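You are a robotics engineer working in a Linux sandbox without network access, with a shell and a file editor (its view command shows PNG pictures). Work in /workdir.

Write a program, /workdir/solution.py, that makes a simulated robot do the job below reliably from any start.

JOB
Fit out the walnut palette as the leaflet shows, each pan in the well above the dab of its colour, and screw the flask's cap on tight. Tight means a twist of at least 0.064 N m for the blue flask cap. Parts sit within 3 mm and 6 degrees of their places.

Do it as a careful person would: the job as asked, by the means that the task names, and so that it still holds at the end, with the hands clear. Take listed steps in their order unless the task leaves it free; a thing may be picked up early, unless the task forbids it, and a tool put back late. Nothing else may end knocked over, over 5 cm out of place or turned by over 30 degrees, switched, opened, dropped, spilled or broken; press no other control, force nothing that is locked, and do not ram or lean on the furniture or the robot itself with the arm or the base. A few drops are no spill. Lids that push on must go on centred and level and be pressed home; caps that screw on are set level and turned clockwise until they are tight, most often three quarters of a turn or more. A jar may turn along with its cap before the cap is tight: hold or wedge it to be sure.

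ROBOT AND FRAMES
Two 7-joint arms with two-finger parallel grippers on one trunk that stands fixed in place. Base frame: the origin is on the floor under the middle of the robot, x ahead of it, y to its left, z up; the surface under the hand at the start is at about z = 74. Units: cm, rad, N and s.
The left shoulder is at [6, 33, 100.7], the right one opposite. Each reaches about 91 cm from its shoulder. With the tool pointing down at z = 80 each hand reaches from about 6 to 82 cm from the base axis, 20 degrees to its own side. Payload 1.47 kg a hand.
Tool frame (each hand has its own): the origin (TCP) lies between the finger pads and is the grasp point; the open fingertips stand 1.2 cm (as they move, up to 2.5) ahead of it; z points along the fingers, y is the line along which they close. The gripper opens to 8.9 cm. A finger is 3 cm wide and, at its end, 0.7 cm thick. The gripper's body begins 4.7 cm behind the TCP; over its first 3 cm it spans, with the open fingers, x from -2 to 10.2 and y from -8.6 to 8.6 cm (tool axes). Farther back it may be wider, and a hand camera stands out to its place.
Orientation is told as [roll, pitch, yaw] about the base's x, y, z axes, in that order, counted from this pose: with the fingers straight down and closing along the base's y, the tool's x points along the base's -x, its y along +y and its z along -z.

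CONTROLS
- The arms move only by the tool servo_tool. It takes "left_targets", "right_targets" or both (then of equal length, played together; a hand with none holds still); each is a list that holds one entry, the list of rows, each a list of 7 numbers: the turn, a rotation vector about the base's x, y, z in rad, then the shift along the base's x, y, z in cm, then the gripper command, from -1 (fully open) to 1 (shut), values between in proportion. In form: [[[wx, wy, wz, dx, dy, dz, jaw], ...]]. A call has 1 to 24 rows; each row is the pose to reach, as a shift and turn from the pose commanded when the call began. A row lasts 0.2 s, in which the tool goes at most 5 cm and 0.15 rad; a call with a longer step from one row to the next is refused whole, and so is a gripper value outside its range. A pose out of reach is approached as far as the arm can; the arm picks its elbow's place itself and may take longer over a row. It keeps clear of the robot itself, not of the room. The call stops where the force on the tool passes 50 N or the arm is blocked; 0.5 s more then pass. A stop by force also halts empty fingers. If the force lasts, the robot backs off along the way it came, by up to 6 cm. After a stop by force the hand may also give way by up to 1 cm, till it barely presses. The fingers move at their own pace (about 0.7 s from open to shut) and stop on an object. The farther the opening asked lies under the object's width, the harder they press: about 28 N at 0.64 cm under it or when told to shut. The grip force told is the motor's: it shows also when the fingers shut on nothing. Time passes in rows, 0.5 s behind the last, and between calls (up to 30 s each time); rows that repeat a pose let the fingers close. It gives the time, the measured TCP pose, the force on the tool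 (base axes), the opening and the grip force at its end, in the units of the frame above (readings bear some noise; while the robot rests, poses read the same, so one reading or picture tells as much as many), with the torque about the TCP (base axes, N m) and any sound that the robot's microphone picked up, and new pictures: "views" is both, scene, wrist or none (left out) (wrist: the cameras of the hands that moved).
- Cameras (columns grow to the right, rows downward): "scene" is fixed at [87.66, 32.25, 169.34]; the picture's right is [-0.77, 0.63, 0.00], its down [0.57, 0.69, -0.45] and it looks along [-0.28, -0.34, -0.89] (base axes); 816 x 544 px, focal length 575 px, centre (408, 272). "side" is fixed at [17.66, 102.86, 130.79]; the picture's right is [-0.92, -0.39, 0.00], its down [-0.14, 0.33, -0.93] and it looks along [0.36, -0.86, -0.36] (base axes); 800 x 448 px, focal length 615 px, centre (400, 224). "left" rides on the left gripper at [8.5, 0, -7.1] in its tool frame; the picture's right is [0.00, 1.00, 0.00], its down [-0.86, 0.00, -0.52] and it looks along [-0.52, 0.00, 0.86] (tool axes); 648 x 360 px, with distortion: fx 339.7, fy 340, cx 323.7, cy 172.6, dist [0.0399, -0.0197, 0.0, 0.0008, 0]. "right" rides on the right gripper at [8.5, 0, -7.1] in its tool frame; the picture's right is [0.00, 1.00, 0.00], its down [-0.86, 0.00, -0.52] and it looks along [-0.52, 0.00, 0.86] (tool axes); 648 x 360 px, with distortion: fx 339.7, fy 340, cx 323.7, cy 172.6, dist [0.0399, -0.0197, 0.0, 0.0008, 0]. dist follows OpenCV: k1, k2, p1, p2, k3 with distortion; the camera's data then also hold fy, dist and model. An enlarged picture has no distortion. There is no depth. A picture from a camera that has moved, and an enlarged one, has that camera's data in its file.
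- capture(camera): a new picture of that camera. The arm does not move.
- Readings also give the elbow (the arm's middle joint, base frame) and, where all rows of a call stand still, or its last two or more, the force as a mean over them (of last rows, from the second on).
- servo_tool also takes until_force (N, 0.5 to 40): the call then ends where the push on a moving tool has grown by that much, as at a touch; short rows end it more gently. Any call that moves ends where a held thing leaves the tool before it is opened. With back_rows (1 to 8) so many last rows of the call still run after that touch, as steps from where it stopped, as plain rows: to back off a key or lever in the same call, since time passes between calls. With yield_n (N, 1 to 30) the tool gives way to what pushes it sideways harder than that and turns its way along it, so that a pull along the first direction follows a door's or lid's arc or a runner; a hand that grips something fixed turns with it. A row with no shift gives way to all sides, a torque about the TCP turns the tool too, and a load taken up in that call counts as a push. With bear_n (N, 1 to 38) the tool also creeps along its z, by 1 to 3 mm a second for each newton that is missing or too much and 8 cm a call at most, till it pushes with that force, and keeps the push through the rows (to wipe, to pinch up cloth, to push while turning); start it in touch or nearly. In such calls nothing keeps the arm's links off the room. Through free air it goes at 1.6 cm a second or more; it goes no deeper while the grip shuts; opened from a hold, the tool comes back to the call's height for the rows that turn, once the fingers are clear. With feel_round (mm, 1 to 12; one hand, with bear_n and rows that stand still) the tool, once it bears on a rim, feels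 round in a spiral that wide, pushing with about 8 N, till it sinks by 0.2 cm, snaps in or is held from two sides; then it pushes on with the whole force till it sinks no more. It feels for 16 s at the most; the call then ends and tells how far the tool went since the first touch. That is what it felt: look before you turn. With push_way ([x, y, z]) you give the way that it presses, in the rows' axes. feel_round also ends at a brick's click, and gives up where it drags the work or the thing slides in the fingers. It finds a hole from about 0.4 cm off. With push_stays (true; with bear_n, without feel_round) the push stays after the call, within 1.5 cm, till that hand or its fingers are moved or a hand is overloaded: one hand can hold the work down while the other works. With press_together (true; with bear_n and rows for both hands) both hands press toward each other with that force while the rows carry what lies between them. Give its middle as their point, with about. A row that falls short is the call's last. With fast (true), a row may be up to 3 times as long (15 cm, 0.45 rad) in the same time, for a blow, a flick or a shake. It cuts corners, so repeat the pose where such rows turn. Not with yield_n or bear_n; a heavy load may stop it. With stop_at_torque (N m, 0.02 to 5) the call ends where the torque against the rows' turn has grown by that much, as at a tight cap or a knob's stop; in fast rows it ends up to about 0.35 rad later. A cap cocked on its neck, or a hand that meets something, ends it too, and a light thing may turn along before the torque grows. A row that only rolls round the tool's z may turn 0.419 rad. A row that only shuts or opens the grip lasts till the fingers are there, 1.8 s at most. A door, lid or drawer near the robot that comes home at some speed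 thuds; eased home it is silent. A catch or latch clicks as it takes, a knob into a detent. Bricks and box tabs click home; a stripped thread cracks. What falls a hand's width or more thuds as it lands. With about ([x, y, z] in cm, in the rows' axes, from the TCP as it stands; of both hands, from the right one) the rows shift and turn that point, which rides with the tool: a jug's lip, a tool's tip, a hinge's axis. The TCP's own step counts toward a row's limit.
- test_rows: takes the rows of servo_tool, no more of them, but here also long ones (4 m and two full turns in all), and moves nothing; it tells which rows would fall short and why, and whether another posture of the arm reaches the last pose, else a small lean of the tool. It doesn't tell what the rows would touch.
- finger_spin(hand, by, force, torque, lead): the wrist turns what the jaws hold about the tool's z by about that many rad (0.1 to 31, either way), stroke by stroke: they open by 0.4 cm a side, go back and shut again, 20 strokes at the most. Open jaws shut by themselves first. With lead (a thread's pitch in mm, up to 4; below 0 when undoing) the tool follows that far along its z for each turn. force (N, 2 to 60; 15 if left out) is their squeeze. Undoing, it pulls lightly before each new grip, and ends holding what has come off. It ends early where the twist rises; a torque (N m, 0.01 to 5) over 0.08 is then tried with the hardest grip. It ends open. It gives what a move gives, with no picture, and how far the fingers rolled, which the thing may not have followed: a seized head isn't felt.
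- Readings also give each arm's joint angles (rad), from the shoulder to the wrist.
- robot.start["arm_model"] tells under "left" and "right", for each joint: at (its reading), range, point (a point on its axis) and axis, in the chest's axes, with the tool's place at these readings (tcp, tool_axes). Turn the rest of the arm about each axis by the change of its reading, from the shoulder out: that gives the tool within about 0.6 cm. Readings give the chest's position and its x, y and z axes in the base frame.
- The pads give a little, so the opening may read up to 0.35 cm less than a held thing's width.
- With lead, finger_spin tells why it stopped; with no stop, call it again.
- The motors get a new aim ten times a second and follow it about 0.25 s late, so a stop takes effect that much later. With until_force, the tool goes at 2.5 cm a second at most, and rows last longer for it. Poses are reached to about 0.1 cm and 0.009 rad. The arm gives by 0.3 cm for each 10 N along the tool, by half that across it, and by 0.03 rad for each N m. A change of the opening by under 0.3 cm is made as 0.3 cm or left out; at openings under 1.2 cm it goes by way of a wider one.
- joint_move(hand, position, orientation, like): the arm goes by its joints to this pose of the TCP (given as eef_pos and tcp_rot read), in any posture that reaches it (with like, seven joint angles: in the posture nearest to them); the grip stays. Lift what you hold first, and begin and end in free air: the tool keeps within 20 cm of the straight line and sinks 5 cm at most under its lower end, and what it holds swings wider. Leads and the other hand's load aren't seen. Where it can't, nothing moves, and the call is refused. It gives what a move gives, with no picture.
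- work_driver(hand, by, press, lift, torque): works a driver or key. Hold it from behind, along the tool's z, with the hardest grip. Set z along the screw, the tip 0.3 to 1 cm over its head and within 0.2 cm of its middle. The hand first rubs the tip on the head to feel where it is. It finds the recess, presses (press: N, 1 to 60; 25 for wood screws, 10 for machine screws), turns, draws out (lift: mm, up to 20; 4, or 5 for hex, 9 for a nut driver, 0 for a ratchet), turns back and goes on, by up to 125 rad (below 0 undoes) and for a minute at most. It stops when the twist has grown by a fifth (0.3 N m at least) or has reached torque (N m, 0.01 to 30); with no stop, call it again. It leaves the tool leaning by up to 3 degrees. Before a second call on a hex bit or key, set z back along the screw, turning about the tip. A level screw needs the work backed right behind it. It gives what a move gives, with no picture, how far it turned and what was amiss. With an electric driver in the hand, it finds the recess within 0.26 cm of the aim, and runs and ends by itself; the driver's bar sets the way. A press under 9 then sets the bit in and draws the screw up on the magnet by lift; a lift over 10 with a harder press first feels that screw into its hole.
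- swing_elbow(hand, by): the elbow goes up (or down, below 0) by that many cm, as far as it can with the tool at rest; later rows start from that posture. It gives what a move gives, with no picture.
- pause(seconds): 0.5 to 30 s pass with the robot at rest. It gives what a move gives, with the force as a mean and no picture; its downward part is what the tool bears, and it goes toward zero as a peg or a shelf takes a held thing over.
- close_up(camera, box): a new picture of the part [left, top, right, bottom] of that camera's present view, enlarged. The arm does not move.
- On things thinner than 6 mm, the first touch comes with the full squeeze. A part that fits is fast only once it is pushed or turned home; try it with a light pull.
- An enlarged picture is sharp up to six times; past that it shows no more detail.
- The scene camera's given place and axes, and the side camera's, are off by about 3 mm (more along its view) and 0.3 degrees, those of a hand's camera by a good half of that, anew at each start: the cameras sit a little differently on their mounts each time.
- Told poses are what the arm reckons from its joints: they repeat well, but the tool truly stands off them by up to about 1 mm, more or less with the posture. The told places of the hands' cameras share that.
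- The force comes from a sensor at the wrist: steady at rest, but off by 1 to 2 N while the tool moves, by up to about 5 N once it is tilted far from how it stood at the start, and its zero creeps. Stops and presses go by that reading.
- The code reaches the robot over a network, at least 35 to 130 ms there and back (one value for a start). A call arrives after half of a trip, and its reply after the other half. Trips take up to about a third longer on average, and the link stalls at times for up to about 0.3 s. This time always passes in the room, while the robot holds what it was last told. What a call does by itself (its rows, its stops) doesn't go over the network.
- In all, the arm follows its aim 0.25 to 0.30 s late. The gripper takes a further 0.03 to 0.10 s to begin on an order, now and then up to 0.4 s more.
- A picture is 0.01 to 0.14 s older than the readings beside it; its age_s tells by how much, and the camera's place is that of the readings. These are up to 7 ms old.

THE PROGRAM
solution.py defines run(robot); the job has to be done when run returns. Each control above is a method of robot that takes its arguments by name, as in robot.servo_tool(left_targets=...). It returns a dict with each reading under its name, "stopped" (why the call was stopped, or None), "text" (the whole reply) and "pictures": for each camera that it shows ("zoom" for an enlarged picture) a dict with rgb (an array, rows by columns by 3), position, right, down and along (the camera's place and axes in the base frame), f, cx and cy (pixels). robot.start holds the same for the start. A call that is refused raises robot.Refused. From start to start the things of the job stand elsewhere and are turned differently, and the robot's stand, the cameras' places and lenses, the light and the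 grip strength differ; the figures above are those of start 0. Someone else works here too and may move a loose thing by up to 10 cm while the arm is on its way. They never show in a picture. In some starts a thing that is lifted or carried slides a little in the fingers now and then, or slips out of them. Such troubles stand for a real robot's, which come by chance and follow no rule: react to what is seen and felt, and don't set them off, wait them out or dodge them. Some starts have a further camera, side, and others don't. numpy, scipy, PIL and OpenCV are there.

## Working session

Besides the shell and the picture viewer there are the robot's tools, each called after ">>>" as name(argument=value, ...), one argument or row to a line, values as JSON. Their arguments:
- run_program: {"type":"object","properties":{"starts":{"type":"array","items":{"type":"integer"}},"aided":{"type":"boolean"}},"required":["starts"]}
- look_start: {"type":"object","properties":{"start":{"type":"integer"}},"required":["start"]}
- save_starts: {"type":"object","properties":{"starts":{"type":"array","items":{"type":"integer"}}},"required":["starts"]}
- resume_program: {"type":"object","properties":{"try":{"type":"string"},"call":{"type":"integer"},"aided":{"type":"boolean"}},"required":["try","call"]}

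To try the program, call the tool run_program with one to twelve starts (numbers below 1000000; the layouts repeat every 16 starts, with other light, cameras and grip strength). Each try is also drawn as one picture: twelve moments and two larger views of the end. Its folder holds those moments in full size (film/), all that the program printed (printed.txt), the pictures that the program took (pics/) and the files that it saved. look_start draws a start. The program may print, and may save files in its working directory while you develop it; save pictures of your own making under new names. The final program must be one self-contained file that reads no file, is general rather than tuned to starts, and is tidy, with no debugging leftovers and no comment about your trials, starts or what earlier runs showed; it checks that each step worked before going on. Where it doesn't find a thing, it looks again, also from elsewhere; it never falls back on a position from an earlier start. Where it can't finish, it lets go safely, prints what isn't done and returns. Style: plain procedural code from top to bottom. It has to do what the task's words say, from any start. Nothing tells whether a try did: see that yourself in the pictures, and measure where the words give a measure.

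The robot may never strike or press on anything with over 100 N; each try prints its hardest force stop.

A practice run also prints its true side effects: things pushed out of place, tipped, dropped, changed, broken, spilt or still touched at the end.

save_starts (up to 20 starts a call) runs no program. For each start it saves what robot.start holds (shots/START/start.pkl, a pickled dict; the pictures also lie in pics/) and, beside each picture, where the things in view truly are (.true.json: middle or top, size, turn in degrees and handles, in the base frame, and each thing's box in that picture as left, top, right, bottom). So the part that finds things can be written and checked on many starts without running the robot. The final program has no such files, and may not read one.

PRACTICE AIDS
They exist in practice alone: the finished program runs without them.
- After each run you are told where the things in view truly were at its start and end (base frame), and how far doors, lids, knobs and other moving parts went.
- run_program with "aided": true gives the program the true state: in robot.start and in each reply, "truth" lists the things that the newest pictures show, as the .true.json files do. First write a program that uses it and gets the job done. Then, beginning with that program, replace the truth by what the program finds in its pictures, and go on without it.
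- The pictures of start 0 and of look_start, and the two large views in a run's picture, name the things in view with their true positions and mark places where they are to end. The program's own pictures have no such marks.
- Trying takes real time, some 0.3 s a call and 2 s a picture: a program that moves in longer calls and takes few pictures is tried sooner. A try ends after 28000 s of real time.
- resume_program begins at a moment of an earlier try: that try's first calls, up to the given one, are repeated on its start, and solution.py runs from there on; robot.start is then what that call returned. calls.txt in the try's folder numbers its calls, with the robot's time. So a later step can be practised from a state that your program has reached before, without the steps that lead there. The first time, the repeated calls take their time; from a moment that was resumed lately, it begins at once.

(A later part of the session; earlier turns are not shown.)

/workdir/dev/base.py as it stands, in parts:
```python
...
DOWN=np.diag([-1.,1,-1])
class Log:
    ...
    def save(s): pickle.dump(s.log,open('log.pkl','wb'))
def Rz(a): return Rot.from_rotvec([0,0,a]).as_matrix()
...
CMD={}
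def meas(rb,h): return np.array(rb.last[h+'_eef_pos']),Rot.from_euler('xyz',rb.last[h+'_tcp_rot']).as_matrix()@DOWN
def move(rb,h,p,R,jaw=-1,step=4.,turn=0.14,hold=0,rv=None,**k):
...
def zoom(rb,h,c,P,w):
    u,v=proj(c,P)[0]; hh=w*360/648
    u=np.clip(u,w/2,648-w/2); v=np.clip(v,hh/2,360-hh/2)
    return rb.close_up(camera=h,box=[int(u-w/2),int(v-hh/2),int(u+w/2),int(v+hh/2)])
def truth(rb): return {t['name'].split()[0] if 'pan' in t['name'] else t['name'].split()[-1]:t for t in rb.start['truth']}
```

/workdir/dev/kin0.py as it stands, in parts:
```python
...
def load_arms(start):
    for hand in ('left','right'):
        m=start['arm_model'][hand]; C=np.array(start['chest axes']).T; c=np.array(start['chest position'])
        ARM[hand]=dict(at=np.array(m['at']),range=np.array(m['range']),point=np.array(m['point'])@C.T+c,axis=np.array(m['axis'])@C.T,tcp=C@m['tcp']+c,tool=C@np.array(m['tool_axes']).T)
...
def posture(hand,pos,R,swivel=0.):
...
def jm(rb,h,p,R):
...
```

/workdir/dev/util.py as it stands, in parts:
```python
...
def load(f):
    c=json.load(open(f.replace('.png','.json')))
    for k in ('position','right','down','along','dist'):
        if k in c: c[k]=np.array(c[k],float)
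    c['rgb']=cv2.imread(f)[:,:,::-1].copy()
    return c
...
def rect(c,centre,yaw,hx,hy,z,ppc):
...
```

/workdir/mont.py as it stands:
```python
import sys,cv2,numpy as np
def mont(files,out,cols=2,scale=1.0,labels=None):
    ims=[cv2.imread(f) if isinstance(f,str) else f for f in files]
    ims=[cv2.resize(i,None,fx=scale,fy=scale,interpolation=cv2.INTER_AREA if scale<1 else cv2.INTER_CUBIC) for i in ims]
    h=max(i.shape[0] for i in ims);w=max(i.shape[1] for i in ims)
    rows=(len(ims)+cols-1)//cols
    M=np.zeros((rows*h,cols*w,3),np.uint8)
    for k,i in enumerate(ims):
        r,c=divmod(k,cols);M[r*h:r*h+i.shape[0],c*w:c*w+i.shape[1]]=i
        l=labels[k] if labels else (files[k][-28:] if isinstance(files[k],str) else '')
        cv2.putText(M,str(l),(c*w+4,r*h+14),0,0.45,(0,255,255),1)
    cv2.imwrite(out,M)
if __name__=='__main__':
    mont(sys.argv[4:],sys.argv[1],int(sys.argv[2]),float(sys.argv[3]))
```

View /workdir/tmp/a.png

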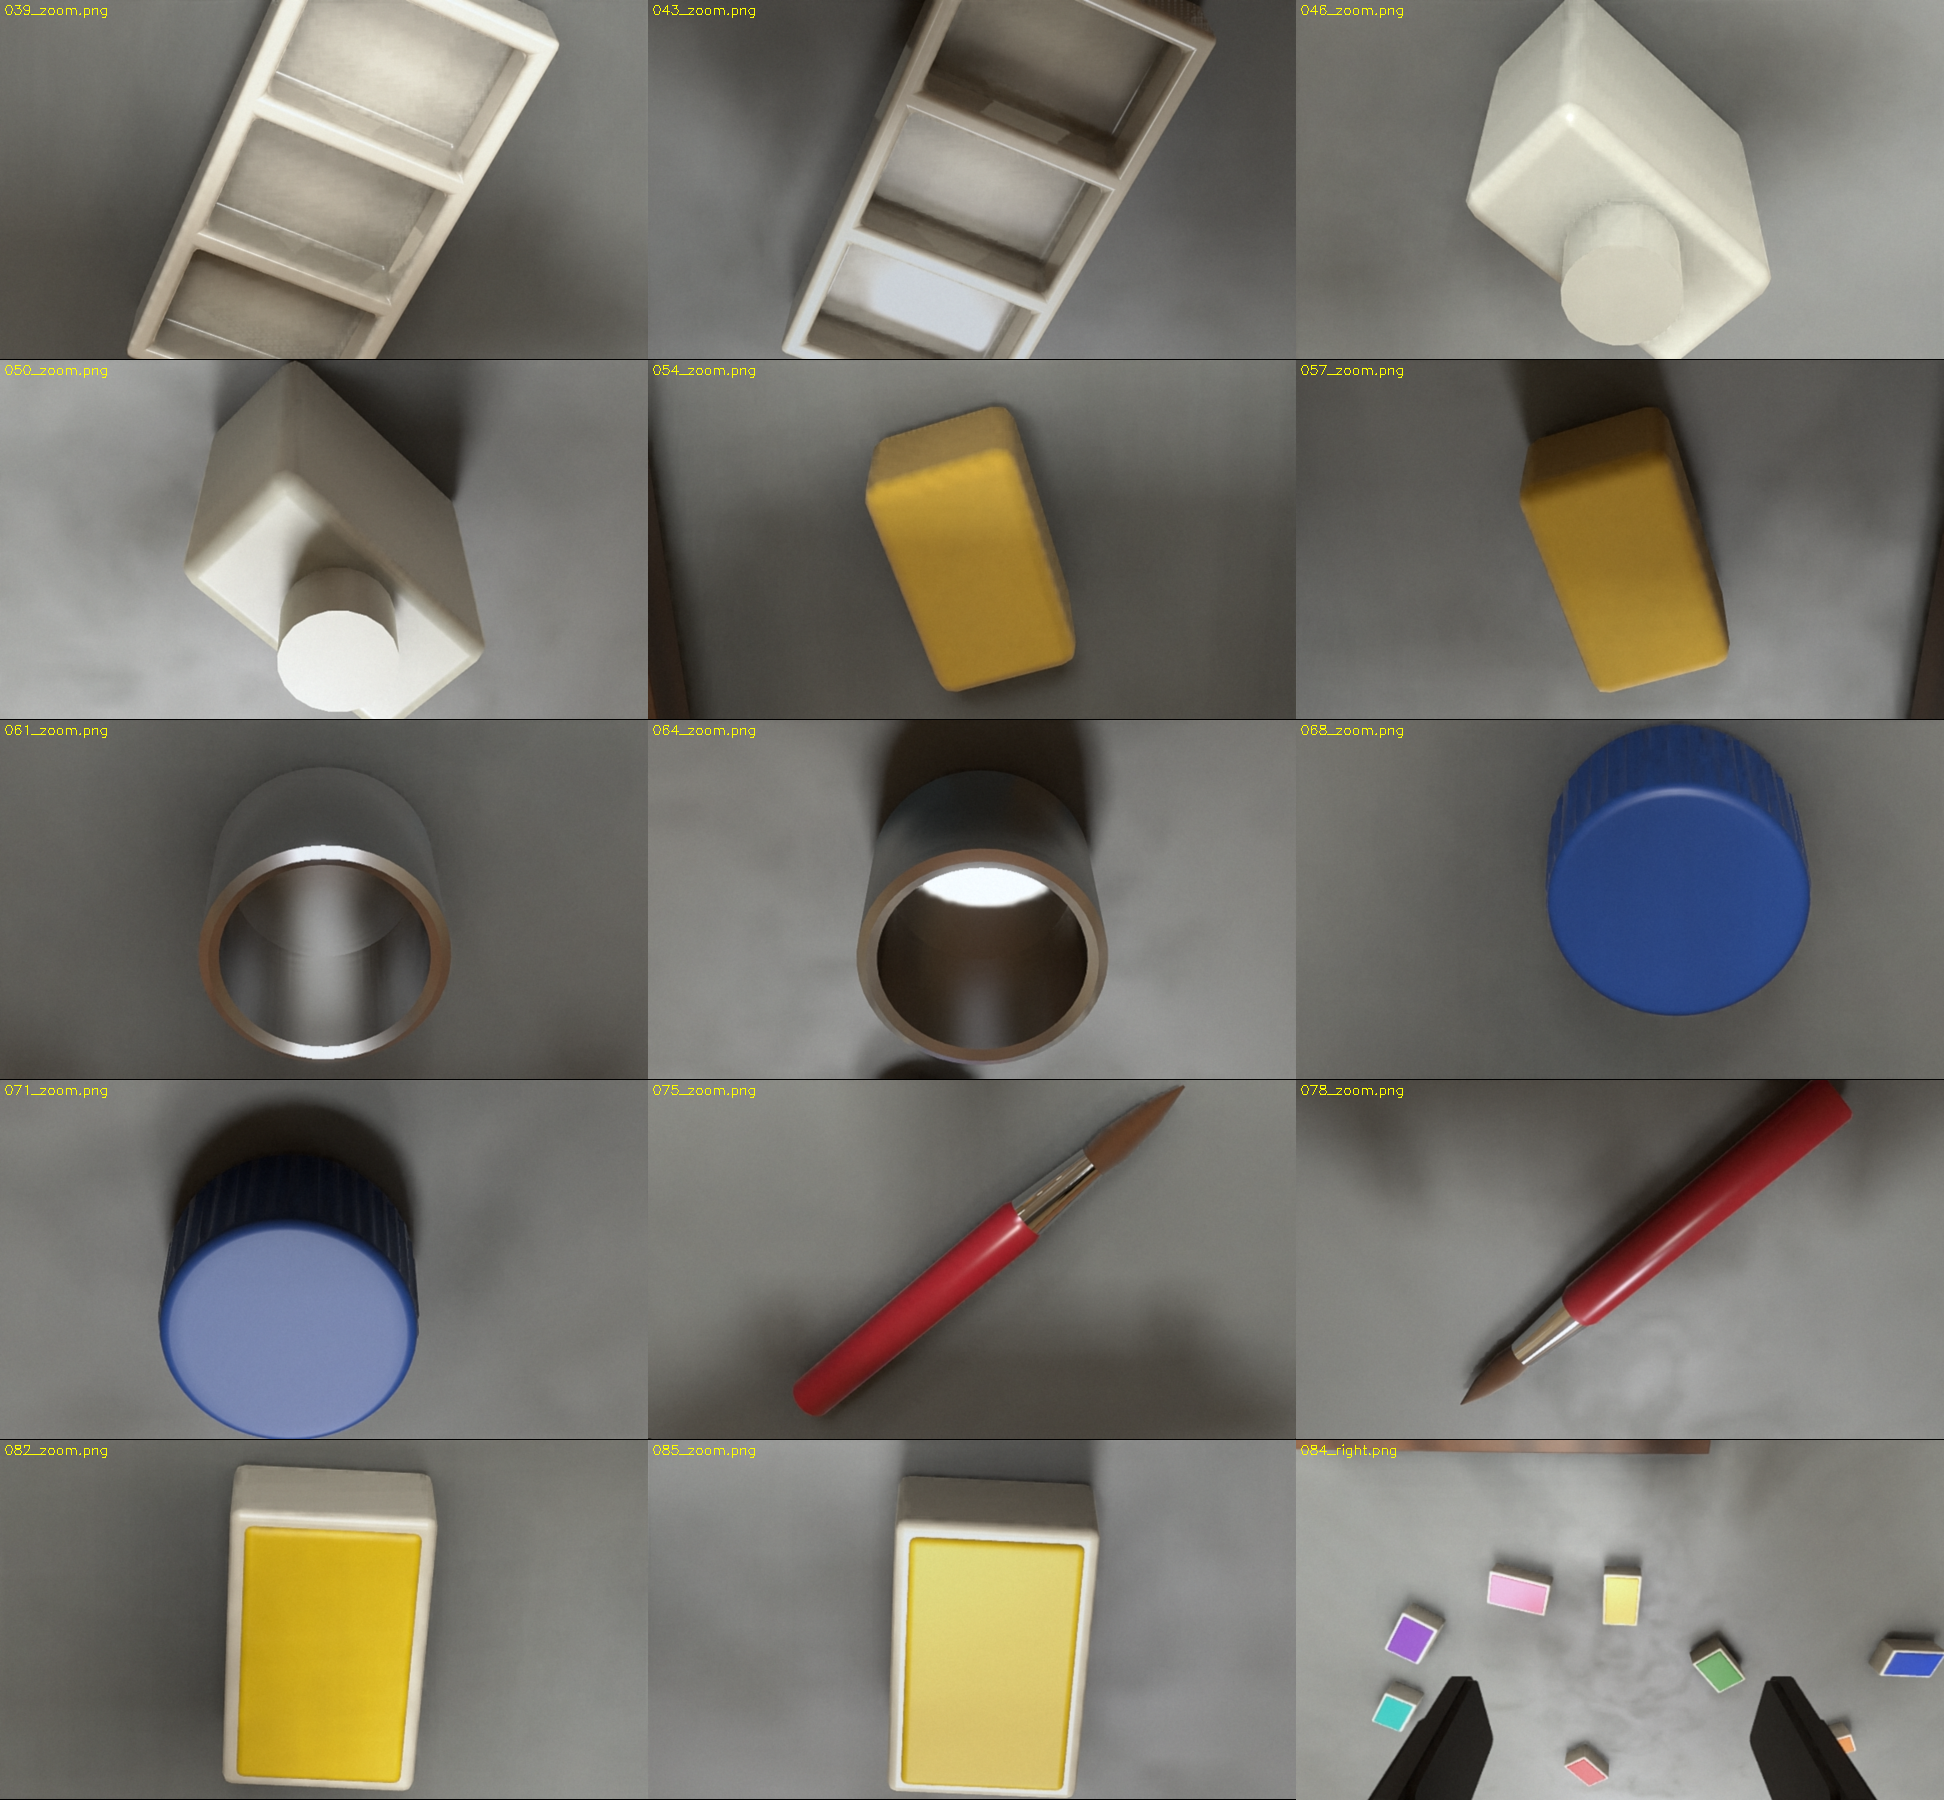

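```bash
cd /workdir; cat > dev/t3.py <<'E'
def tip(w): return 1.2+np.sqrt(5.5**2-(w/2-0.9)**2)-4.204
def jaw(w): return float(np.clip(1-2*w/8.9,-1,1))
def brief(r,h): return ' '.join(l for l in r['text'].split('\n') if not any(k in l for k in ('chest','elbow','joint','left' if h=='right' else 'right')))
def run(robot):
    rb=Log(robot); T=truth(rb); load_arms(rb.start)
    pal=np.array(T['palette']['centre']); py=np.radians(-90.15)
    T['cap']=dict(centre=[61.2,-49.75,74.8],yaw=0)
    def job(h,nm,gy,w,tipz,slot,sy,depth,off=(0,0),feel=False,grip=1,along=0):
        print('=====',nm)
        P=np.array(T[nm]['centre']); yaw=np.radians(T[nm]['yaw'])
        S=pal+Rz(py)@[slot[0]+off[0]+along,slot[1]+off[1],0]; P=P+Rz(yaw)@[along,0,0]
        best=None
        for a in (0,np.pi):
            for b in ((0,np.pi) if nm!='brush' else (0,)):
                R1=Rz(yaw+gy+a)@DOWN;R2=Rz(py+sy+gy+a+b)@DOWN
                q1=posture(h,np.r_[P[:2],85],R1);q2=posture(h,np.r_[S[:2],85],R2)
                if q1 is None or q2 is None: continue
                c=max(abs(q1[6]),abs(q2[6]),2.2)+0.1*abs(q1[6]-q2[6])+0.3*(R1[0,0]>0.6 and P[0]>68)
                if best is None or c<best[0]: best=(c,R1,R2)
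        _,R1,R2=best
        z=74+tipz+tip(w)
        jm(rb,h,[P[0],P[1],88],R1)
        r=move(rb,h,[P[0],P[1],z+4],R1,jaw=jaw(w+1.5),views='wrist')
        move(rb,h,[P[0],P[1],z],R1,jaw=jaw(w+1.5),step=1.5,until_force=5)
        r=move(rb,h,[P[0],P[1],z],R1,jaw=grip,hold=2,views='wrist'); print('grip',r[h+'_finger_force'])
        move(rb,h,[P[0],P[1],z+8],R1,jaw=grip)
        top=76 if nm!='cap' else 81
        move(rb,h,[S[0],S[1],z+8],R2,jaw=grip)
        r=move(rb,h,[S[0],S[1],z+top-74+0.4],R2,jaw=grip,views='wrist'); c=r['pictures'][h]
        zoom(rb,h,c,[S[0],S[1],top+1],260)
        zs=z+top-74-depth
        r=move(rb,h,[S[0],S[1],zs-0.15],R2,jaw=grip,step=0.2,until_force=3,views='wrist'); print(brief(r,h))
        if meas(rb,h)[0][2]>zs+0.25 and nm!='cap':
            r=rb.servo_tool(**{h+'_targets':[[[0,0,0,0,0,0,grip]]*3]},bear_n=8,feel_round=3,views='wrist'); print('FEEL',brief(r,h), 'target',S,zs)
        CMD[h]=meas(rb,h); p,R=CMD[h]
        if nm=='cap':
            r=rb.finger_spin(hand=h,by=8,force=20,torque=0.09,lead=2); print(brief(r,h))
            rb.capture(camera=h)
            r=rb.finger_spin(hand=h,by=8,force=30,torque=0.12,lead=2); print(brief(r,h))
            CMD[h]=meas(rb,h); p,R=CMD[h]
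        move(rb,h,p,R,jaw=jaw(w+0.6),hold=1)
        r=move(rb,h,p+[0,0,6],R,jaw=jaw(w+0.6),views='wrist')
        move(rb,h,p+[0,0,10],R,jaw=-1)
    try:
        jm(rb,'right',[33,-43,105],Rz(-1.2)@DOWN)
        job('left','purple',0,3,0.7,(-0.2,1.3),0,0.5)
        job('left','pink',0,3,0.7,(-2.7,1.3),0,0.5,off=(-0.15,0))
        job('left','red',0,3,0.7,(-5.2,1.3),0,0.5,off=(0,0.25))
        jm(rb,'left',[33,43,105],Rz(1.2)@DOWN)
        job('right','dish',np.pi/2,4,0.7,(4.3,-2.1),0,0.5)
        job('right','sponge',0,2.4,1.0,(4.3,5.3),0,0.8,grip=jaw(2.1))
        job('right','brush',0,1.1,0.2,(-5.2,6.0),0,0.3,along=-1.5)
        job('right','cup',0,3.8,1.6,(9.8,-3.5),0,0.9)
        job('right','flask',np.pi/2,2.4,3.2,(9.8,3.7),0,1.4)
        job('right','cap',0,2.3,0.4,(9.8,3.7),0,1.2)
        jm(rb,'right',[55,-25,100],Rz(-1.57)@DOWN); rb.capture(camera='right')
    finally: rb.save()
E
python3 - <<'E'
import sys; sys.path.insert(0,'dev')
from util import *
# cap position and size from two views
out=[]
for f in ('068','071'):
    c=load(f'runs/004_start0/pics/{f}_zoom.png')
    for z in (75.4,75.6):
        im,m=rect(c,[61,-50],0,2.5,2.5,z,80); im=im[:,:,::-1].copy(); cv2.drawMarker(im,(200,200),(0,255,255)); out.append(im)
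mont(out,'tmp/a.png',4)
E
cat dev/base.py dev/kin0.py dev/t3.py > solution.py
```

```text
(no output)
```

View /workdir/tmp/a.png

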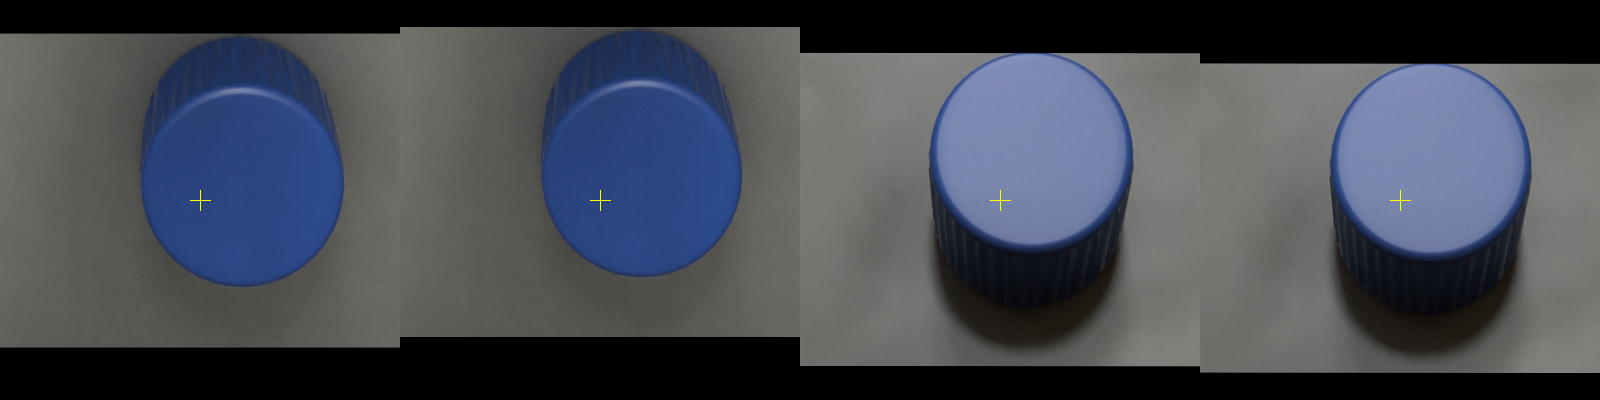

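```bash
cd /workdir; sed -i 's/centre=\[61.2,-49.75,74.8\]/centre=[61.45,-49.6,74.8]/; s/job(.right.,.cap.,0,2.3/job("right","cap",0,2.5/' dev/t3.py; echo "    print('.'*2500)" >> dev/t3.py; sed -i "s/    print('.'\*2500)/    print(' '*2500)/" dev/t3.py; cat dev/base.py dev/kin0.py dev/t3.py > solution.py
```

```text
(no output)
```

>>> run_program(
  starts=[0],
  aided=true,
)

```text
start 0: the program crashed; ended at 3 s after 1 calls; force stops 0; side effects: none; picture: runs/005_start0/film.png
truly, at the start (base frame, cm): walnut palette middle [61.3, -14.7, 75.0], turned -90.0 degrees; yellow whole pan middle [56.8, 5.1, 74.6], turned -3.0 degrees; orange whole pan middle [42.4, 16.8, 74.6], turned -61.0 degrees; red whole pan middle [59.3, 19.5, 74.6], turned -145.0 degrees; pink whole pan middle [62.0, 4.8, 74.6], turned 75.0 degrees; purple whole pan middle [68.3, 7.6, 74.6], turned 143.0 degrees; green whole pan middle [51.0, 9.9, 74.6], turned 39.0 degrees; teal whole pan middle [71.2, 13.3, 74.6], turned 145.0 degrees; blue whole pan middle [40.2, 9.2, 74.6], turned 87.0 degrees; brown whole pan middle [76.1, 0.9, 74.6], turned -40.0 degrees; black whole pan middle [76.6, 27.5, 74.6], turned -137.0 degrees; china mixing dish middle [45.6, -28.6, 74.7], turned 156.0 degrees; blotting sponge middle [74.5, -19.2, 75.1], turned 107.0 degrees; steel water cup middle [60.4, -55.5, 75.6], turned 144.0 degrees; water flask middle [43.8, -7.4, 77.2], turned 46.0 degrees; travel brush middle [63.5, -39.6, 74.6], turned 43.0 degrees
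truly, at the end (base frame, cm): walnut palette middle [61.3, -14.7, 75.0], turned -90.0 degrees; yellow whole pan middle [56.8, 5.1, 74.6], turned -3.0 degrees; orange whole pan middle [42.4, 16.8, 74.6], turned -61.0 degrees; red whole pan middle [59.3, 19.5, 74.6], turned -145.0 degrees; pink whole pan middle [62.0, 4.8, 74.6], turned 75.0 degrees; purple whole pan middle [68.3, 7.6, 74.6], turned 143.0 degrees; green whole pan middle [51.0, 9.9, 74.6], turned 39.0 degrees; teal whole pan middle [71.2, 13.3, 74.6], turned 145.0 degrees; blue whole pan middle [40.2, 9.2, 74.6], turned 87.0 degrees; brown whole pan middle [76.1, 0.9, 74.6], turned -40.0 degrees; black whole pan middle [76.6, 27.5, 74.6], turned -137.0 degrees; china mixing dish middle [45.6, -28.6, 74.7], turned 156.0 degrees; blotting sponge middle [74.5, -19.2, 75.1], turned 107.0 degrees; steel water cup middle [60.4, -55.5, 75.6], turned 144.0 degrees; water flask middle [43.8, -7.4, 77.2], turned 46.0 degrees; travel brush middle [63.5, -39.6, 74.6], turned 43.0 degrees
jm r dt 2.6 [ 33. -43. 105.] err [-0.05  0.04 -0.05] [-0.004  0.001 -0.001] None q [-0.355 -0.66   0.     2.38   0.     1.422 -2.296] dq [ 0.039 -0.003 -0.026  0.002 -0.019 -0.     0.022]
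===== purple
Traceback (most recent call last):
  File "solution.py", line 133, in run
    job('left','purple',0,3,0.7,(-0.2,1.3),0,0.5)
    ~~~^^^^^^^^^^^^^^^^^^^^^^^^^^^^^^^^^^^^^^^^^^
  File "solution.py", line 107, in job
    _,R1,R2=best
    ^^^^^^^
TypeError: cannot unpack non-iterable NoneType object
```

```bash
cd /workdir; cat runs/005_start0/printed.txt | grep -v '^jm' | sed 's/ q \[.*//' | cut -c1-560
```

```text
===== purple
Traceback (most recent call last):
  File "solution.py", line 133, in run
    job('left','purple',0,3,0.7,(-0.2,1.3),0,0.5)
    ~~~^^^^^^^^^^^^^^^^^^^^^^^^^^^^^^^^^^^^^^^^^^
  File "solution.py", line 107, in job
    _,R1,R2=best
    ^^^^^^^
TypeError: cannot unpack non-iterable NoneType object
```

```bash
cd /workdir; python3 - <<'E'
s=open('dev/t3.py').read()
s=s.replace("jm(rb,'right',[33,-43,105],Rz(-1.2)@DOWN)","jm(rb,'left',[33,43,105],Rz(1.2)@DOWN)",1).replace("job('left','purple'","job('right','yellow'").replace("job('left','pink'","job('right','pink'").replace("job('left','red'","job('right','green'")
open('dev/t3.py','w').write(s)
E
cat dev/base.py dev/kin0.py dev/t3.py > solution.py
```

```text
(no output)
```

>>> run_program(
  starts=[0],
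  aided=true,
)

```text
start 0: the program ran to its end; ended at 310 s after 122 calls; force stops 0; side effects: none; picture: runs/006_start0/film.png
truly, at the start (base frame, cm): walnut palette middle [61.3, -14.7, 75.0], turned -90.0 degrees; yellow whole pan middle [56.8, 5.1, 74.6], turned -3.0 degrees; orange whole pan middle [42.4, 16.8, 74.6], turned -61.0 degrees; red whole pan middle [59.3, 19.5, 74.6], turned -145.0 degrees; pink whole pan middle [62.0, 4.8, 74.6], turned 75.0 degrees; purple whole pan middle [68.3, 7.6, 74.6], turned 143.0 degrees; green whole pan middle [51.0, 9.9, 74.6], turned 39.0 degrees; teal whole pan middle [71.2, 13.3, 74.6], turned 145.0 degrees; blue whole pan middle [40.2, 9.2, 74.6], turned 87.0 degrees; brown whole pan middle [76.1, 0.9, 74.6], turned -40.0 degrees; black whole pan middle [76.6, 27.5, 74.6], turned -137.0 degrees; china mixing dish middle [45.6, -28.6, 74.7], turned 156.0 degrees; blotting sponge middle [74.5, -19.2, 75.1], turned 107.0 degrees; steel water cup middle [60.4, -55.5, 75.6], turned 144.0 degrees; water flask middle [43.8, -7.4, 77.2], turned 46.0 degrees; travel brush middle [63.5, -39.6, 74.6], turned 43.0 degrees
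truly, at the end (base frame, cm): walnut palette middle [61.2, -13.5, 75.0], turned -90.0 degrees; yellow whole pan middle [62.5, -13.4, 76.2], turned -90.0 degrees; orange whole pan middle [42.4, 16.8, 74.6], turned -61.0 degrees; red whole pan middle [59.3, 19.5, 74.6], turned -145.0 degrees; pink whole pan middle [62.6, -10.9, 76.4], turned 90.0 degrees; purple whole pan middle [68.3, 7.6, 74.6], turned 143.0 degrees; green whole pan middle [63.0, -8.3, 76.4], turned 90.0 degrees; teal whole pan middle [71.2, 13.3, 74.6], turned 145.0 degrees; blue whole pan middle [40.2, 9.2, 74.6], turned 87.0 degrees; brown whole pan middle [76.1, 0.9, 74.6], turned -40.0 degrees; black whole pan middle [76.6, 27.5, 74.6], turned -137.0 degrees; china mixing dish middle [59.6, -17.8, 76.5], turned 90.0 degrees; blotting sponge middle [66.5, -17.8, 76.3], turned 90.0 degrees; steel water cup middle [57.8, -23.4, 76.8], turned 85.0 degrees; water flask middle [65.0, -21.8, 77.6], turned 90.0 degrees; travel brush middle [67.3, -9.5, 76.2], turned -90.0 degrees
```

```bash
cd /workdir; cat runs/006_start0/printed.txt | grep -v '^jm' | sed 's/ q \[.*//; s/right_//g' | cut -c1-560
```

```text
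===== yellow
mv r t 7.7 [56.8    5.1   81.163] err [-0.01  -0.02   0.007] [-0.005  0.    -0.002] None w 4.47 F [-0.5, 0.0, -0.1]
mv r t 10.0 [56.8    5.1   77.163] err [ 0.01  -0.02  -0.013] [-0.003 -0.002 -0.002] None w 4.47 F [0.1, -0.3, 0.2]
mv r t 11.7 [56.8    5.1   77.163] err [ 0.01  -0.02  -0.013] [-0.003 -0.002 -0.002] None w 3.0 F [0.1, -0.3, 0.1]
grip 28.1
mv r t 12.8 [56.8    5.1   85.163] err [-0.04  -0.04  -0.033] [-0.005  0.    -0.002] None w 3.0 F [0.1, -0.4, -0.4]
mv r t 15.7 [ 62.601 -14.503  85.163] err [-0.011  0.023  0.027] [-0.002  0.003  0.001] None w 3.0 F [-0.2, 0.2, 0.2]
mv r t 16.7 [ 62.601 -14.503  79.563] err [ 0.049  0.013 -0.033] [-0.002  0.002  0.003] None w 3.0 F [-0.3, -0.3, 0.5]
mv r t 18.7 [ 62.601 -14.503  78.513] err [0.029 0.023 0.537] [-0.004  0.003  0.003] stopped in row 6 (right hand): the force on the tool changed by as much as was asked; the commanded pose now lies on the row's line, as far along as the tool got w 3.0 F [0.0, 0.1, 0.0]
t: 18.7 eef_pos: [62.63, -14.48, 79.05] tcp_rot: [0.003, 0.004, 1.571] contact_force: [0.0, 0.1, 0.0] moment: [-0.02, 0.03, 0.0] width: 3.0 finger_force: 28.4 stopped in row 6 (right hand): the force on the tool changed by as much as was asked; the commanded pose now lies on the row's line, as far along as the tool got
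FEEL t: 30.4 eef_pos: [62.15, -14.47, 78.68] tcp_rot: [0.003, 0.005, 1.567] contact_force: [0.8, -0.7, 0.2] mean force: [0.03, -1.06, 7.9] moment: [0.04, -0.04, -0.02] width: 3.0 finger_force: 27.9 the right tool went since the first touch: [-0.48, 0.01, -0.38] stopped in row 3 (right hand): it sank and bears again, or is held from two sides; the commanded pose is now the measured one target [ 62.601 -14.503  75.   ] 78.66317477313464
mv r t 31.4 [ 62.15 -14.47  78.68] err [-0.01  0.02  0.  ] [0. 0. 0.] None w 3.6 F [0.0, -0.4, -0.2]
mv r t 32.7 [ 62.15 -14.47  84.68] err [0.01 0.01 0.  ] [0. 0. 0.] None w 3.6 F [-0.3, 0.1, 0.0]
mv r t 34.1 [ 62.15 -14.47  88.68] err [0.02 0.04 0.03] [ 0.001  0.006 -0.   ] None w 8.85 F [-0.3, 0.0, 0.3]
===== pink
mv r t 38.9 [62.     4.8   81.163] err [0.02  0.01  0.047] [-0.001 -0.003  0.002] None w 4.53 F [0.1, -0.1, 0.1]
mv r t 41.2 [62.     4.8   77.163] err [-0.04  -0.02  -0.023] [-0.001 -0.003  0.002] None w 4.53 F [0.1, 0.2, 0.3]
mv r t 42.6 [62.     4.8   77.163] err [-0.04  -0.02   0.007] [-0.001 -0.003  0.002] None w 3.0 F [0.0, -0.2, 0.5]
grip 27.6
mv r t 43.7 [62.     4.8   85.163] err [-0.06  -0.01  -0.113] [-0.002 -0.001  0.002] None w 3.0 F [0.0, 0.1, -0.7]
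mv r t 46.2 [ 62.607 -11.853  85.163] err [ 0.053  0.043 -0.013] [ 0.     0.    -0.001] None w 3.0 F [0.0, -0.1, 0.3]
mv r t 48.1 [ 62.607 -11.853  79.563] err [-0.027  0.013  0.047] [-0.    -0.002 -0.001] None w 3.0 F [-0.1, -0.2, -0.2]
mv r t 49.9 [ 62.607 -11.853  78.513] err [ 0.043 -0.017  0.637] [ 0.     0.    -0.001] stopped in row 5 (right hand): the force on the tool changed by as much as was asked; the commanded pose now lies on the row's line, as far along as the tool got w 3.0 F [0.2, -0.1, 0.7]
t: 49.9 eef_pos: [62.65, -11.87, 79.15] tcp_rot: [0.0, 0.0, -1.574] contact_force: [0.2, -0.1, 0.7] moment: [0.0, 0.0, 0.0] width: 3.0 finger_force: 28.0 stopped in row 5 (right hand): the force on the tool changed by as much as was asked; the commanded pose now lies on the row's line, as far along as the tool got
FEEL t: 67.2 eef_pos: [62.81, -12.08, 79.07] tcp_rot: [0.014, 0.008, -1.583] contact_force: [2.5, 1.5, 7.6] mean force: [0.01, -0.14, 7.82] moment: [-0.05, -0.12, 0.01] width: 3.0 finger_force: 27.8 the right tool went since the first touch: [0.05, -0.28, -0.08] target [ 62.607 -11.853  75.   ] 78.66317477313464
mv r t 68.9 [ 62.81 -12.08  79.07] err [-0.04  0.01  0.  ] [0.001 0.002 0.   ] None w 3.6 F [-0.3, -0.1, 0.0]
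mv r t 70.8 [ 62.81 -12.08  85.07] err [-0.28 -0.2  -0.76] [-0.008  0.017  0.009] None w 3.6 F [-0.4, -0.2, 0.0]
mv r t 72.2 [ 62.81 -12.08  89.07] err [-0.33 -0.14 -0.75] [-0.008  0.019  0.009] None w 8.85 F [0.2, -0.2, 0.2]
===== green
mv r t 77.0 [51.     9.9   81.163] err [ 0.05  -0.03  -0.033] [-0.003  0.     0.002] None w 4.53 F [0.2, 0.3, -0.2]
mv r t 79.2 [51.     9.9   77.163] err [ 0.01  -0.04  -0.023] [-0.003  0.001  0.002] None w 4.53 F [0.1, -0.1, -0.1]
mv r t 80.7 [51.     9.9   77.163] err [ 0.01  -0.04   0.007] [-0.003  0.     0.002] None w 3.0 F [0.0, 0.0, 0.2]
grip 27.9
mv r t 82.0 [51.     9.9   85.163] err [0.05  0.01  0.067] [-0.003  0.     0.002] None w 3.0 F [0.1, -0.2, 0.2]
mv r t 84.8 [62.864 -9.504 85.163] err [-0.014 -0.016 -0.023] [ 0.     0.    -0.005] None w 3.0 F [0.0, -0.1, -0.1]
mv r t 85.9 [62.864 -9.504 79.563] err [-0.004  0.044  0.027] [ 0.     0.    -0.005] None w 3.0 F [0.3, -0.2, 0.1]
mv r t 87.7 [62.864 -9.504 78.513] err [-0.004  0.054  0.657] [ 0.     0.    -0.005] stopped in row 5 (right hand): the force on the tool changed by as much as was asked; the commanded pose now lies on the row's line, as far along as the tool got w 3.0 F [0.0, -0.2, 0.5]
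t: 87.7 eef_pos: [62.86, -9.45, 79.17] tcp_rot: [0.0, 0.0, -1.578] contact_force: [0.0, -0.2, 0.5] moment: [0.01, -0.02, 0.0] width: 3.0 finger_force: 27.8 stopped in row 5 (right hand): the force on the tool changed by as much as was asked; the commanded pose now lies on the row's line, as far along as the tool got
FEEL t: 105.0 eef_pos: [63.1, -9.63, 79.15] tcp_rot: [0.014, 0.009, -1.581] contact_force: [2.0, 3.2, 7.7] mean force: [0.11, 0.6, 7.79] moment: [0.01, -0.11, 0.0] width: 3.0 finger_force: 28.0 the right tool went since the first touch: [0.1, -0.21, -0.03] target [62.864 -9.504 75.   ] 78.66317477313464
mv r t 106.5 [63.1  -9.63 79.15] err [-0.02 -0.01 -0.01] [0.    0.002 0.   ] None w 3.6 F [-0.1, 0.0, -0.1]
mv r t 108.4 [63.1  -9.63 85.15] err [-0.25 -0.33 -0.75] [-0.013  0.012  0.003] None w 3.6 F [-0.3, -0.2, -0.1]
mv r t 109.8 [63.1  -9.63 89.15] err [-0.26 -0.37 -0.7 ] [-0.004  0.014  0.003] None w 8.85 F [0.3, 0.1, 0.1]
===== dish
mv r t 114.0 [ 45.6   -28.6    81.085] err [ 0.01  -0.06   0.025] [ 0.002 -0.001 -0.003] None w 5.45 F [0.5, 0.1, 0.3]
mv r t 116.3 [ 45.6   -28.6    77.085] err [ 0.    -0.03  -0.035] [ 0.001 -0.003 -0.003] None w 5.45 F [0.2, 0.0, -0.2]
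mv r t 118.0 [ 45.6   -28.6    77.085] err [-0.01  -0.02  -0.005] [ 0.002 -0.001 -0.001] None w 4.0 F [0.0, -0.2, -0.2]
grip 27.9
mv r t 119.1 [ 45.6   -28.6    85.085] err [-0.08  -0.01  -0.055] [ 0.002 -0.001 -0.001] None w 4.0 F [0.0, -0.1, -0.8]
mv r t 121.6 [ 59.189 -18.994  85.085] err [ 0.031 -0.026 -0.055] [-0.002  0.     0.003] None w 4.0 F [-0.1, 0.1, -0.4]
mv r t 122.7 [ 59.189 -18.994  79.485] err [0.061 0.014 0.005] [0.    0.    0.006] None w 4.0 F [0.0, -0.1, -0.3]
mv r t 124.5 [ 59.189 -18.994  78.435] err [0.041 0.004 0.645] [-0.    -0.002 -0.003] stopped in row 5 (right hand): the force on the tool changed by as much as was asked; the commanded pose now lies on the row's line, as far along as the tool got w 4.0 F [0.0, 0.0, 0.2]
t: 124.5 eef_pos: [59.23, -18.99, 79.08] tcp_rot: [0.0, 0.002, 3.136] contact_force: [0.0, 0.0, 0.2] moment: [0.0, -0.04, 0.01] width: 4.0 finger_force: 27.4 stopped in row 5 (right hand): the force on the tool changed by as much as was asked; the commanded pose now lies on the row's line, as far along as the tool got
FEEL t: 141.7 eef_pos: [59.41, -18.93, 78.77] tcp_rot: [0.007, 0.011, 3.107] contact_force: [2.6, -4.9, 7.8] mean force: [-0.77, -1.09, 7.09] moment: [0.01, 0.22, 0.33] width: 4.0 finger_force: 27.9 the right tool went since the first touch: [0.1, 0.03, -0.28] target [ 59.189 -18.994  75.   ] 78.584877434123
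mv r t 143.4 [ 59.41 -18.93  78.77] err [-0.04  0.   -0.01] [ 0.     0.004 -0.   ] None w 4.6 F [0.1, -0.2, 0.1]
mv r t 144.5 [ 59.41 -18.93  84.77] err [-0.48  0.37 -0.65] [0.005 0.011 0.01 ] None w 4.6 F [0.0, -0.2, -0.2]
mv r t 145.9 [ 59.41 -18.93  88.77] err [-0.44  0.33 -0.62] [0.004 0.009 0.008] None w 8.85 F [-0.2, 0.1, 0.1]
===== sponge
mv r t 150.1 [ 74.5   -19.2    81.488] err [ 0.06  -0.03   0.062] [-0.003 -0.002  0.002] None w 3.85 F [-0.2, 0.2, 0.5]
mv r t 152.4 [ 74.5   -19.2    77.488] err [-0.04  -0.02  -0.048] [-0.002 -0.001  0.002] None w 3.85 F [-0.2, -0.1, 0.1]
mv r t 153.9 [ 74.5   -19.2    77.488] err [ 0.01  -0.03   0.012] [-0.003 -0.002  0.002] None w 2.12 F [0.3, -0.1, 0.7]
grip 1.8
mv r t 155.2 [ 74.5   -19.2    85.488] err [ 0.01  -0.05   0.002] [-0.002 -0.002  0.002] None w 2.12 F [0.3, 0.0, 0.4]
mv r t 156.6 [ 66.589 -19.014  85.488] err [0.011 0.004 0.002] [-0.002 -0.004 -0.001] None w 2.12 F [-0.1, -0.1, 0.0]
mv r t 157.8 [ 66.589 -19.014  79.888] err [ 0.011 -0.036 -0.018] [-0.002 -0.001  0.   ] None w 2.12 F [0.3, -0.1, -0.1]
mv r t 159.7 [ 66.589 -19.014  78.538] err [ 0.011 -0.006  0.802] [-0.002 -0.003  0.   ] stopped in row 5 (right hand): the force on the tool changed by as much as was asked; the commanded pose now lies on the row's line, as far along as the tool got w 2.12 F [0.3, -0.4, 0.0]
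t: 159.7 eef_pos: [66.6, -19.02, 79.34] tcp_rot: [0.003, -0.002, -1.573] contact_force: [0.3, -0.4, 0.0] moment: [0.05, 0.05, 0.01] width: 2.12 finger_force: 1.3 stopped in row 5 (right hand): the force on the tool changed by as much as was asked; the commanded pose now lies on the row's line, as far along as the tool got
FEEL t: 169.0 eef_pos: [66.59, -17.63, 78.52] tcp_rot: [0.005, 0.003, -1.566] contact_force: [-1.5, 3.0, 7.0] mean force: [-1.62, -0.11, 7.28] moment: [-0.04, 0.14, -0.04] width: 2.15 finger_force: 3.2 the right tool went since the first touch: [-0.04, 1.35, 0.01] target [ 66.589 -19.014  75.   ] 78.68781208709841
mv r t 170.7 [ 66.59 -17.63  78.52] err [-0.01 -0.02 -0.01] [-0.001 -0.    -0.   ] None w 3.05 F [0.2, 0.0, 0.0]
mv r t 171.8 [ 66.59 -17.63  84.52] err [-0.17 -0.42 -0.57] [-0.001  0.002  0.   ] None w 3.05 F [0.1, -0.4, -0.3]
mv r t 173.2 [ 66.59 -17.63  88.52] err [-0.1  -0.34 -0.5 ] [-0.005  0.007  0.   ] None w 8.88 F [0.0, 0.3, 0.2]
===== brush
mv r t 176.6 [ 62.403 -40.623  80.685] err [0.027 0.073 0.035] [-0.001  0.001  0.003] None w 2.6 F [-0.4, 0.2, -0.2]
mv r t 178.9 [ 62.403 -40.623  76.685] err [0.037 0.023 0.065] [-0.001  0.001  0.003] None w 2.6 F [0.0, -0.1, 0.2]
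mv r t 181.4 [ 62.403 -40.623  76.685] err [0.047 0.023 0.065] [-0.003  0.     0.003] None w 1.12 F [0.4, -0.1, 1.1]
grip 28.1
mv r t 182.6 [ 62.403 -40.623  84.685] err [-0.023  0.003 -0.015] [-0.001  0.001  0.003] None w 1.12 F [-0.2, 0.3, -0.1]
mv r t 186.7 [67.318 -8.016 84.685] err [-0.028  0.016 -0.045] [-0.005 -0.003  0.003] None w 1.12 F [0.1, -0.1, -0.1]
mv r t 187.8 [67.318 -8.016 79.085] err [0.032 0.016 0.025] [-0.004 -0.003  0.004] None w 1.12 F [0.1, -0.2, 0.4]
mv r t 189.6 [67.318 -8.016 78.235] err [-0.038  0.036  0.265] [-0.004 -0.002  0.004] stopped in row 5 (right hand): the force on the tool changed by as much as was asked; the commanded pose now lies on the row's line, as far along as the tool got w 1.12 F [-0.2, -0.1, 0.2]
t: 189.6 eef_pos: [67.28, -7.98, 78.5] tcp_rot: [-0.002, 0.004, 1.572] contact_force: [-0.2, -0.1, 0.2] moment: [0.02, 0.0, 0.02] width: 1.12 finger_force: 28.0 stopped in row 5 (right hand): the force on the tool changed by as much as was asked; the commanded pose now lies on the row's line, as far along as the tool got
mv r t 190.9 [67.28 -7.98 78.5 ] err [ 0.02 -0.02  0.02] [ 0.     0.    -0.008] None w 1.73 F [-0.1, -0.1, 0.0]
mv r t 192.0 [67.28 -7.98 84.5 ] err [ 0.02 -0.1   0.05] [-0.    -0.002 -0.008] None w 1.73 F [-0.2, -0.3, -0.2]
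mv r t 193.4 [67.28 -7.98 88.5 ] err [ 0.01 -0.03  0.06] [-0.     0.004 -0.   ] None w 8.88 F [0.0, -0.1, 0.2]
===== cup
mv r t 197.2 [ 60.4   -55.5    82.004] err [ 0.05  -0.04   0.026] [-0.001  0.003  0.002] None w 5.28 F [0.0, 0.2, 0.4]
mv r t 199.5 [ 60.4   -55.5    78.004] err [-0.02   0.03  -0.044] [-0.001  0.004 -0.   ] None w 5.28 F [0.1, -0.2, 0.1]
mv r t 201.2 [ 60.4   -55.5    78.004] err [-0.02   0.03  -0.014] [-0.     0.003 -0.   ] None w 3.8 F [0.0, -0.1, 0.5]
grip 28.4
mv r t 202.3 [ 60.4   -55.5    86.004] err [-0.04   0.02  -0.064] [-0.001  0.004 -0.   ] None w 3.8 F [0.1, 0.0, -0.7]
mv r t 204.6 [ 57.774 -24.491  86.004] err [-0.024 -0.099 -0.014] [-0.002  0.     0.003] None w 3.8 F [-0.1, -0.6, 0.1]
mv r t 205.7 [ 57.774 -24.491  80.404] err [ 0.036  0.001 -0.014] [0.    0.    0.003] None w 3.8 F [-0.3, 0.1, 0.2]
mv r t 207.4 [ 57.774 -24.491  78.954] err [0.056 0.011 1.026] [-0.002  0.     0.003] stopped in row 4 (right hand): the force on the tool changed by as much as was asked; the commanded pose now lies on the row's line, as far along as the tool got w 3.8 F [0.1, -0.1, 0.5]
t: 207.4 eef_pos: [57.83, -24.48, 79.98] tcp_rot: [0.0, 0.002, 1.571] contact_force: [0.1, -0.1, 0.5] moment: [0.01, 0.0, 0.0] width: 3.8 finger_force: 27.8 stopped in row 4 (right hand): the force on the tool changed by as much as was asked; the commanded pose now lies on the row's line, as far along as the tool got
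FEEL t: 224.7 eef_pos: [57.78, -24.18, 79.72] tcp_rot: [-0.003, -0.004, 1.583] contact_force: [0.9, 0.2, 6.9] mean force: [-0.23, -0.21, 7.8] moment: [0.02, 0.15, -0.01] width: 3.8 finger_force: 27.5 the right tool went since the first touch: [-0.12, 0.3, -0.25] target [ 57.774 -24.491  75.   ] 79.10432691319599
mv r t 226.3 [ 57.78 -24.18  79.72] err [-0.02  0.01  0.  ] [-0.     0.001  0.002] None w 4.4 F [0.2, 0.0, 0.1]
mv r t 227.5 [ 57.78 -24.18  85.72] err [-0.24 -0.08 -0.51] [-0.001  0.001 -0.018] None w 4.4 F [-0.2, 0.0, -0.3]
mv r t 228.9 [ 57.78 -24.18  89.72] err [-0.22 -0.1  -0.44] [-0.007  0.005 -0.017] None w 8.88 F [-0.1, -0.3, 0.2]
===== flask
mv r t 233.4 [43.8   -7.4   83.688] err [-0.01   0.     0.042] [ 0.    -0.003  0.001] None w 3.88 F [0.1, -0.2, 0.4]
mv r t 235.7 [43.8   -7.4   79.688] err [ 0.01   0.01  -0.008] [ 0.    -0.003  0.001] None w 3.88 F [0.4, -0.3, 0.4]
mv r t 237.2 [43.8   -7.4   79.688] err [0.01  0.01  0.002] [ 0.    -0.003  0.001] None w 2.4 F [0.3, 0.0, 0.6]
grip 27.8
mv r t 238.3 [43.8   -7.4   87.688] err [-0.06  -0.01   0.002] [-0.001 -0.001  0.001] None w 2.4 F [-0.2, 0.0, -0.6]
mv r t 240.4 [ 64.974 -24.51   87.688] err [ 0.046 -0.01   0.082] [0.    0.001 0.001] None w 2.4 F [0.5, 0.2, 0.3]
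mv r t 241.5 [ 64.974 -24.51   82.088] err [0.046 0.02  0.042] [ 0.     0.    -0.003] None w 2.4 F [0.5, 0.0, 0.3]
mv r t 243.2 [ 64.974 -24.51   80.138] err [0.056 0.03  1.542] [ 0.     0.    -0.003] stopped in row 5 (right hand): the force on the tool changed by as much as was asked; the commanded pose now lies on the row's line, as far along as the tool got w 2.4 F [0.4, 0.0, 0.4]
t: 243.2 eef_pos: [65.03, -24.48, 81.68] tcp_rot: [0.0, 0.0, 3.136] contact_force: [0.4, 0.0, 0.4] moment: [-0.02, 0.02, 0.0] width: 2.4 finger_force: 27.1 stopped in row 5 (right hand): the force on the tool changed by as much as was asked; the commanded pose now lies on the row's line, as far along as the tool got
FEEL t: 260.5 eef_pos: [65.2, -24.83, 81.68] tcp_rot: [0.002, 0.011, 3.128] contact_force: [2.1, 0.8, 7.4] mean force: [0.12, -0.15, 7.84] moment: [0.04, 0.11, -0.01] width: 2.4 finger_force: 27.9 the right tool went since the first touch: [0.1, -0.33, 0.01] target [ 64.974 -24.51   75.   ] 80.28781208709839
mv r t 262.2 [ 65.2  -24.83  81.68] err [-0.03 -0.01 -0.01] [0.002 0.002 0.   ] None w 3.0 F [0.3, 0.2, 0.2]
mv r t 263.3 [ 65.2  -24.83  87.68] err [-0.34 -0.12 -0.62] [0.    0.013 0.008] None w 3.0 F [0.1, -0.2, -0.1]
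mv r t 264.8 [ 65.2  -24.83  91.68] err [-0.3  -0.04 -0.49] [0.    0.009 0.008] None w 8.88 F [0.0, 0.0, 0.0]
===== cap
mv r t 267.8 [ 61.45  -49.6    80.885] err [0.02  0.04  0.015] [0. 0. 0.] None w 4.0 F [0.0, 0.0, 0.1]
mv r t 270.1 [ 61.45  -49.6    76.885] err [-0.01   0.03  -0.065] [0. 0. 0.] None w 4.0 F [0.1, -0.3, 0.0]
mv r t 271.8 [ 61.45  -49.6    76.885] err [ 0.     0.03  -0.035] [0. 0. 0.] None w 2.48 F [0.1, -0.4, 0.6]
grip 28.1
mv r t 272.8 [ 61.45  -49.6    84.885] err [-0.09   0.03  -0.065] [0.002 0.002 0.   ] None w 2.48 F [0.2, -0.2, -0.2]
mv r t 276.1 [ 64.974 -24.51   84.885] err [-0.004  0.05   0.035] [-0.002 -0.002 -0.001] None w 2.48 F [0.2, 0.3, 0.1]
mv r t 277.0 [ 64.974 -24.51   84.285] err [ 0.016  0.05  -0.015] [-0.002 -0.002 -0.003] None w 2.48 F [0.2, -0.2, -0.1]
mv r t 279.6 [ 64.974 -24.51   82.535] err [ 0.036 -0.01  -0.055] [-0.002 -0.002 -0.003] None w 2.48 F [-0.1, -0.1, -0.1]
t: 279.6 eef_pos: [65.01, -24.52, 82.48] tcp_rot: [0.002, -0.002, -1.576] contact_force: [-0.1, -0.1, -0.1] moment: [0.0, -0.01, -0.01] width: 2.48 finger_force: 27.7
t: 301.1 eef_pos: [65.07, -24.45, 81.98] tcp_rot: [0.002, -0.007, 3.138] contact_force: [-0.1, -0.2, 0.2] mean force: [-0.09, -0.13, 0.07] moment: [0.02, -0.02, 0.0] width: 0.0 finger_force: 23.1 fingers rolled: 4.712 strokes: 2 stopped: the grip shut on nothing
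t: 303.4 eef_pos: [65.07, -24.45, 81.98] tcp_rot: [0.002, -0.007, 3.138] contact_force: [-0.1, -0.3, 0.0] mean force: [-0.08, -0.14, 0.11] moment: [0.04, -0.02, 0.0] width: 0.0 finger_force: 23.0 fingers rolled: 0.0 strokes: 0 stopped: the jaws are shut, and hold nothing
mv r t 304.9 [ 65.07 -24.45  81.98] err [0. 0. 0.] [0. 0. 0.] None w 3.08 F [-0.2, -0.1, -0.1]
mv r t 306.2 [ 65.07 -24.45  87.98] err [-0.03 -0.01  0.03] [-0.    -0.002  0.   ] None w 3.08 F [0.0, -0.1, 0.5]
mv r t 307.6 [ 65.07 -24.45  91.98] err [-0.02 -0.03  0.07] [-0.001  0.003  0.   ] None w 8.88 F [-0.2, -0.2, 0.1]
                                                                                                                                                                                                                                                                                                                                                                                                                                                                                                                                                                                
```

```bash
cd /workdir/runs/006_start0/pics; ls *.png | tr '\n' ' '; python3 ../../../mont.py ../../../tmp/a.png 3 1 $(ls *.png | grep -v 000_ | head -21 | tail -20 | grep -v xx)
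```

```text
000_left.png 000_right.png 000_scene.png 000_side.png 004_right.png 006_right.png 010_right.png 012_zoom.png 013_right.png 014_right.png 017_right.png 021_right.png 023_right.png 027_right.png 028_zoom.png 029_right.png 031_right.png 034_right.png 038_right.png 041_right.png 045_right.png 046_zoom.png 047_right.png 048_right.png 051_right.png 056_right.png 058_right.png 062_right.png 063_zoom.png 064_right.png 066_right.png 069_right.png 072_right.png 075_right.png 078_right.png 079_zoom.png 080_right.png 082_right.png 085_right.png 088_right.png 091_right.png 094_right.png 095_zoom.png 096_right.png 099_right.png 102_right.png 104_right.png 108_right.png 109_zoom.png 110_right.png 111_right.png 114_right.png 117_right.png 119_right.png 123_right.png 124_zoom.png 125_right.png 126_right.png 129_right.png 132_right.png 134_right.png 138_right.png 139_zoom.png 140_right.png 143_right.png 146_right.png 149_right.png 
```

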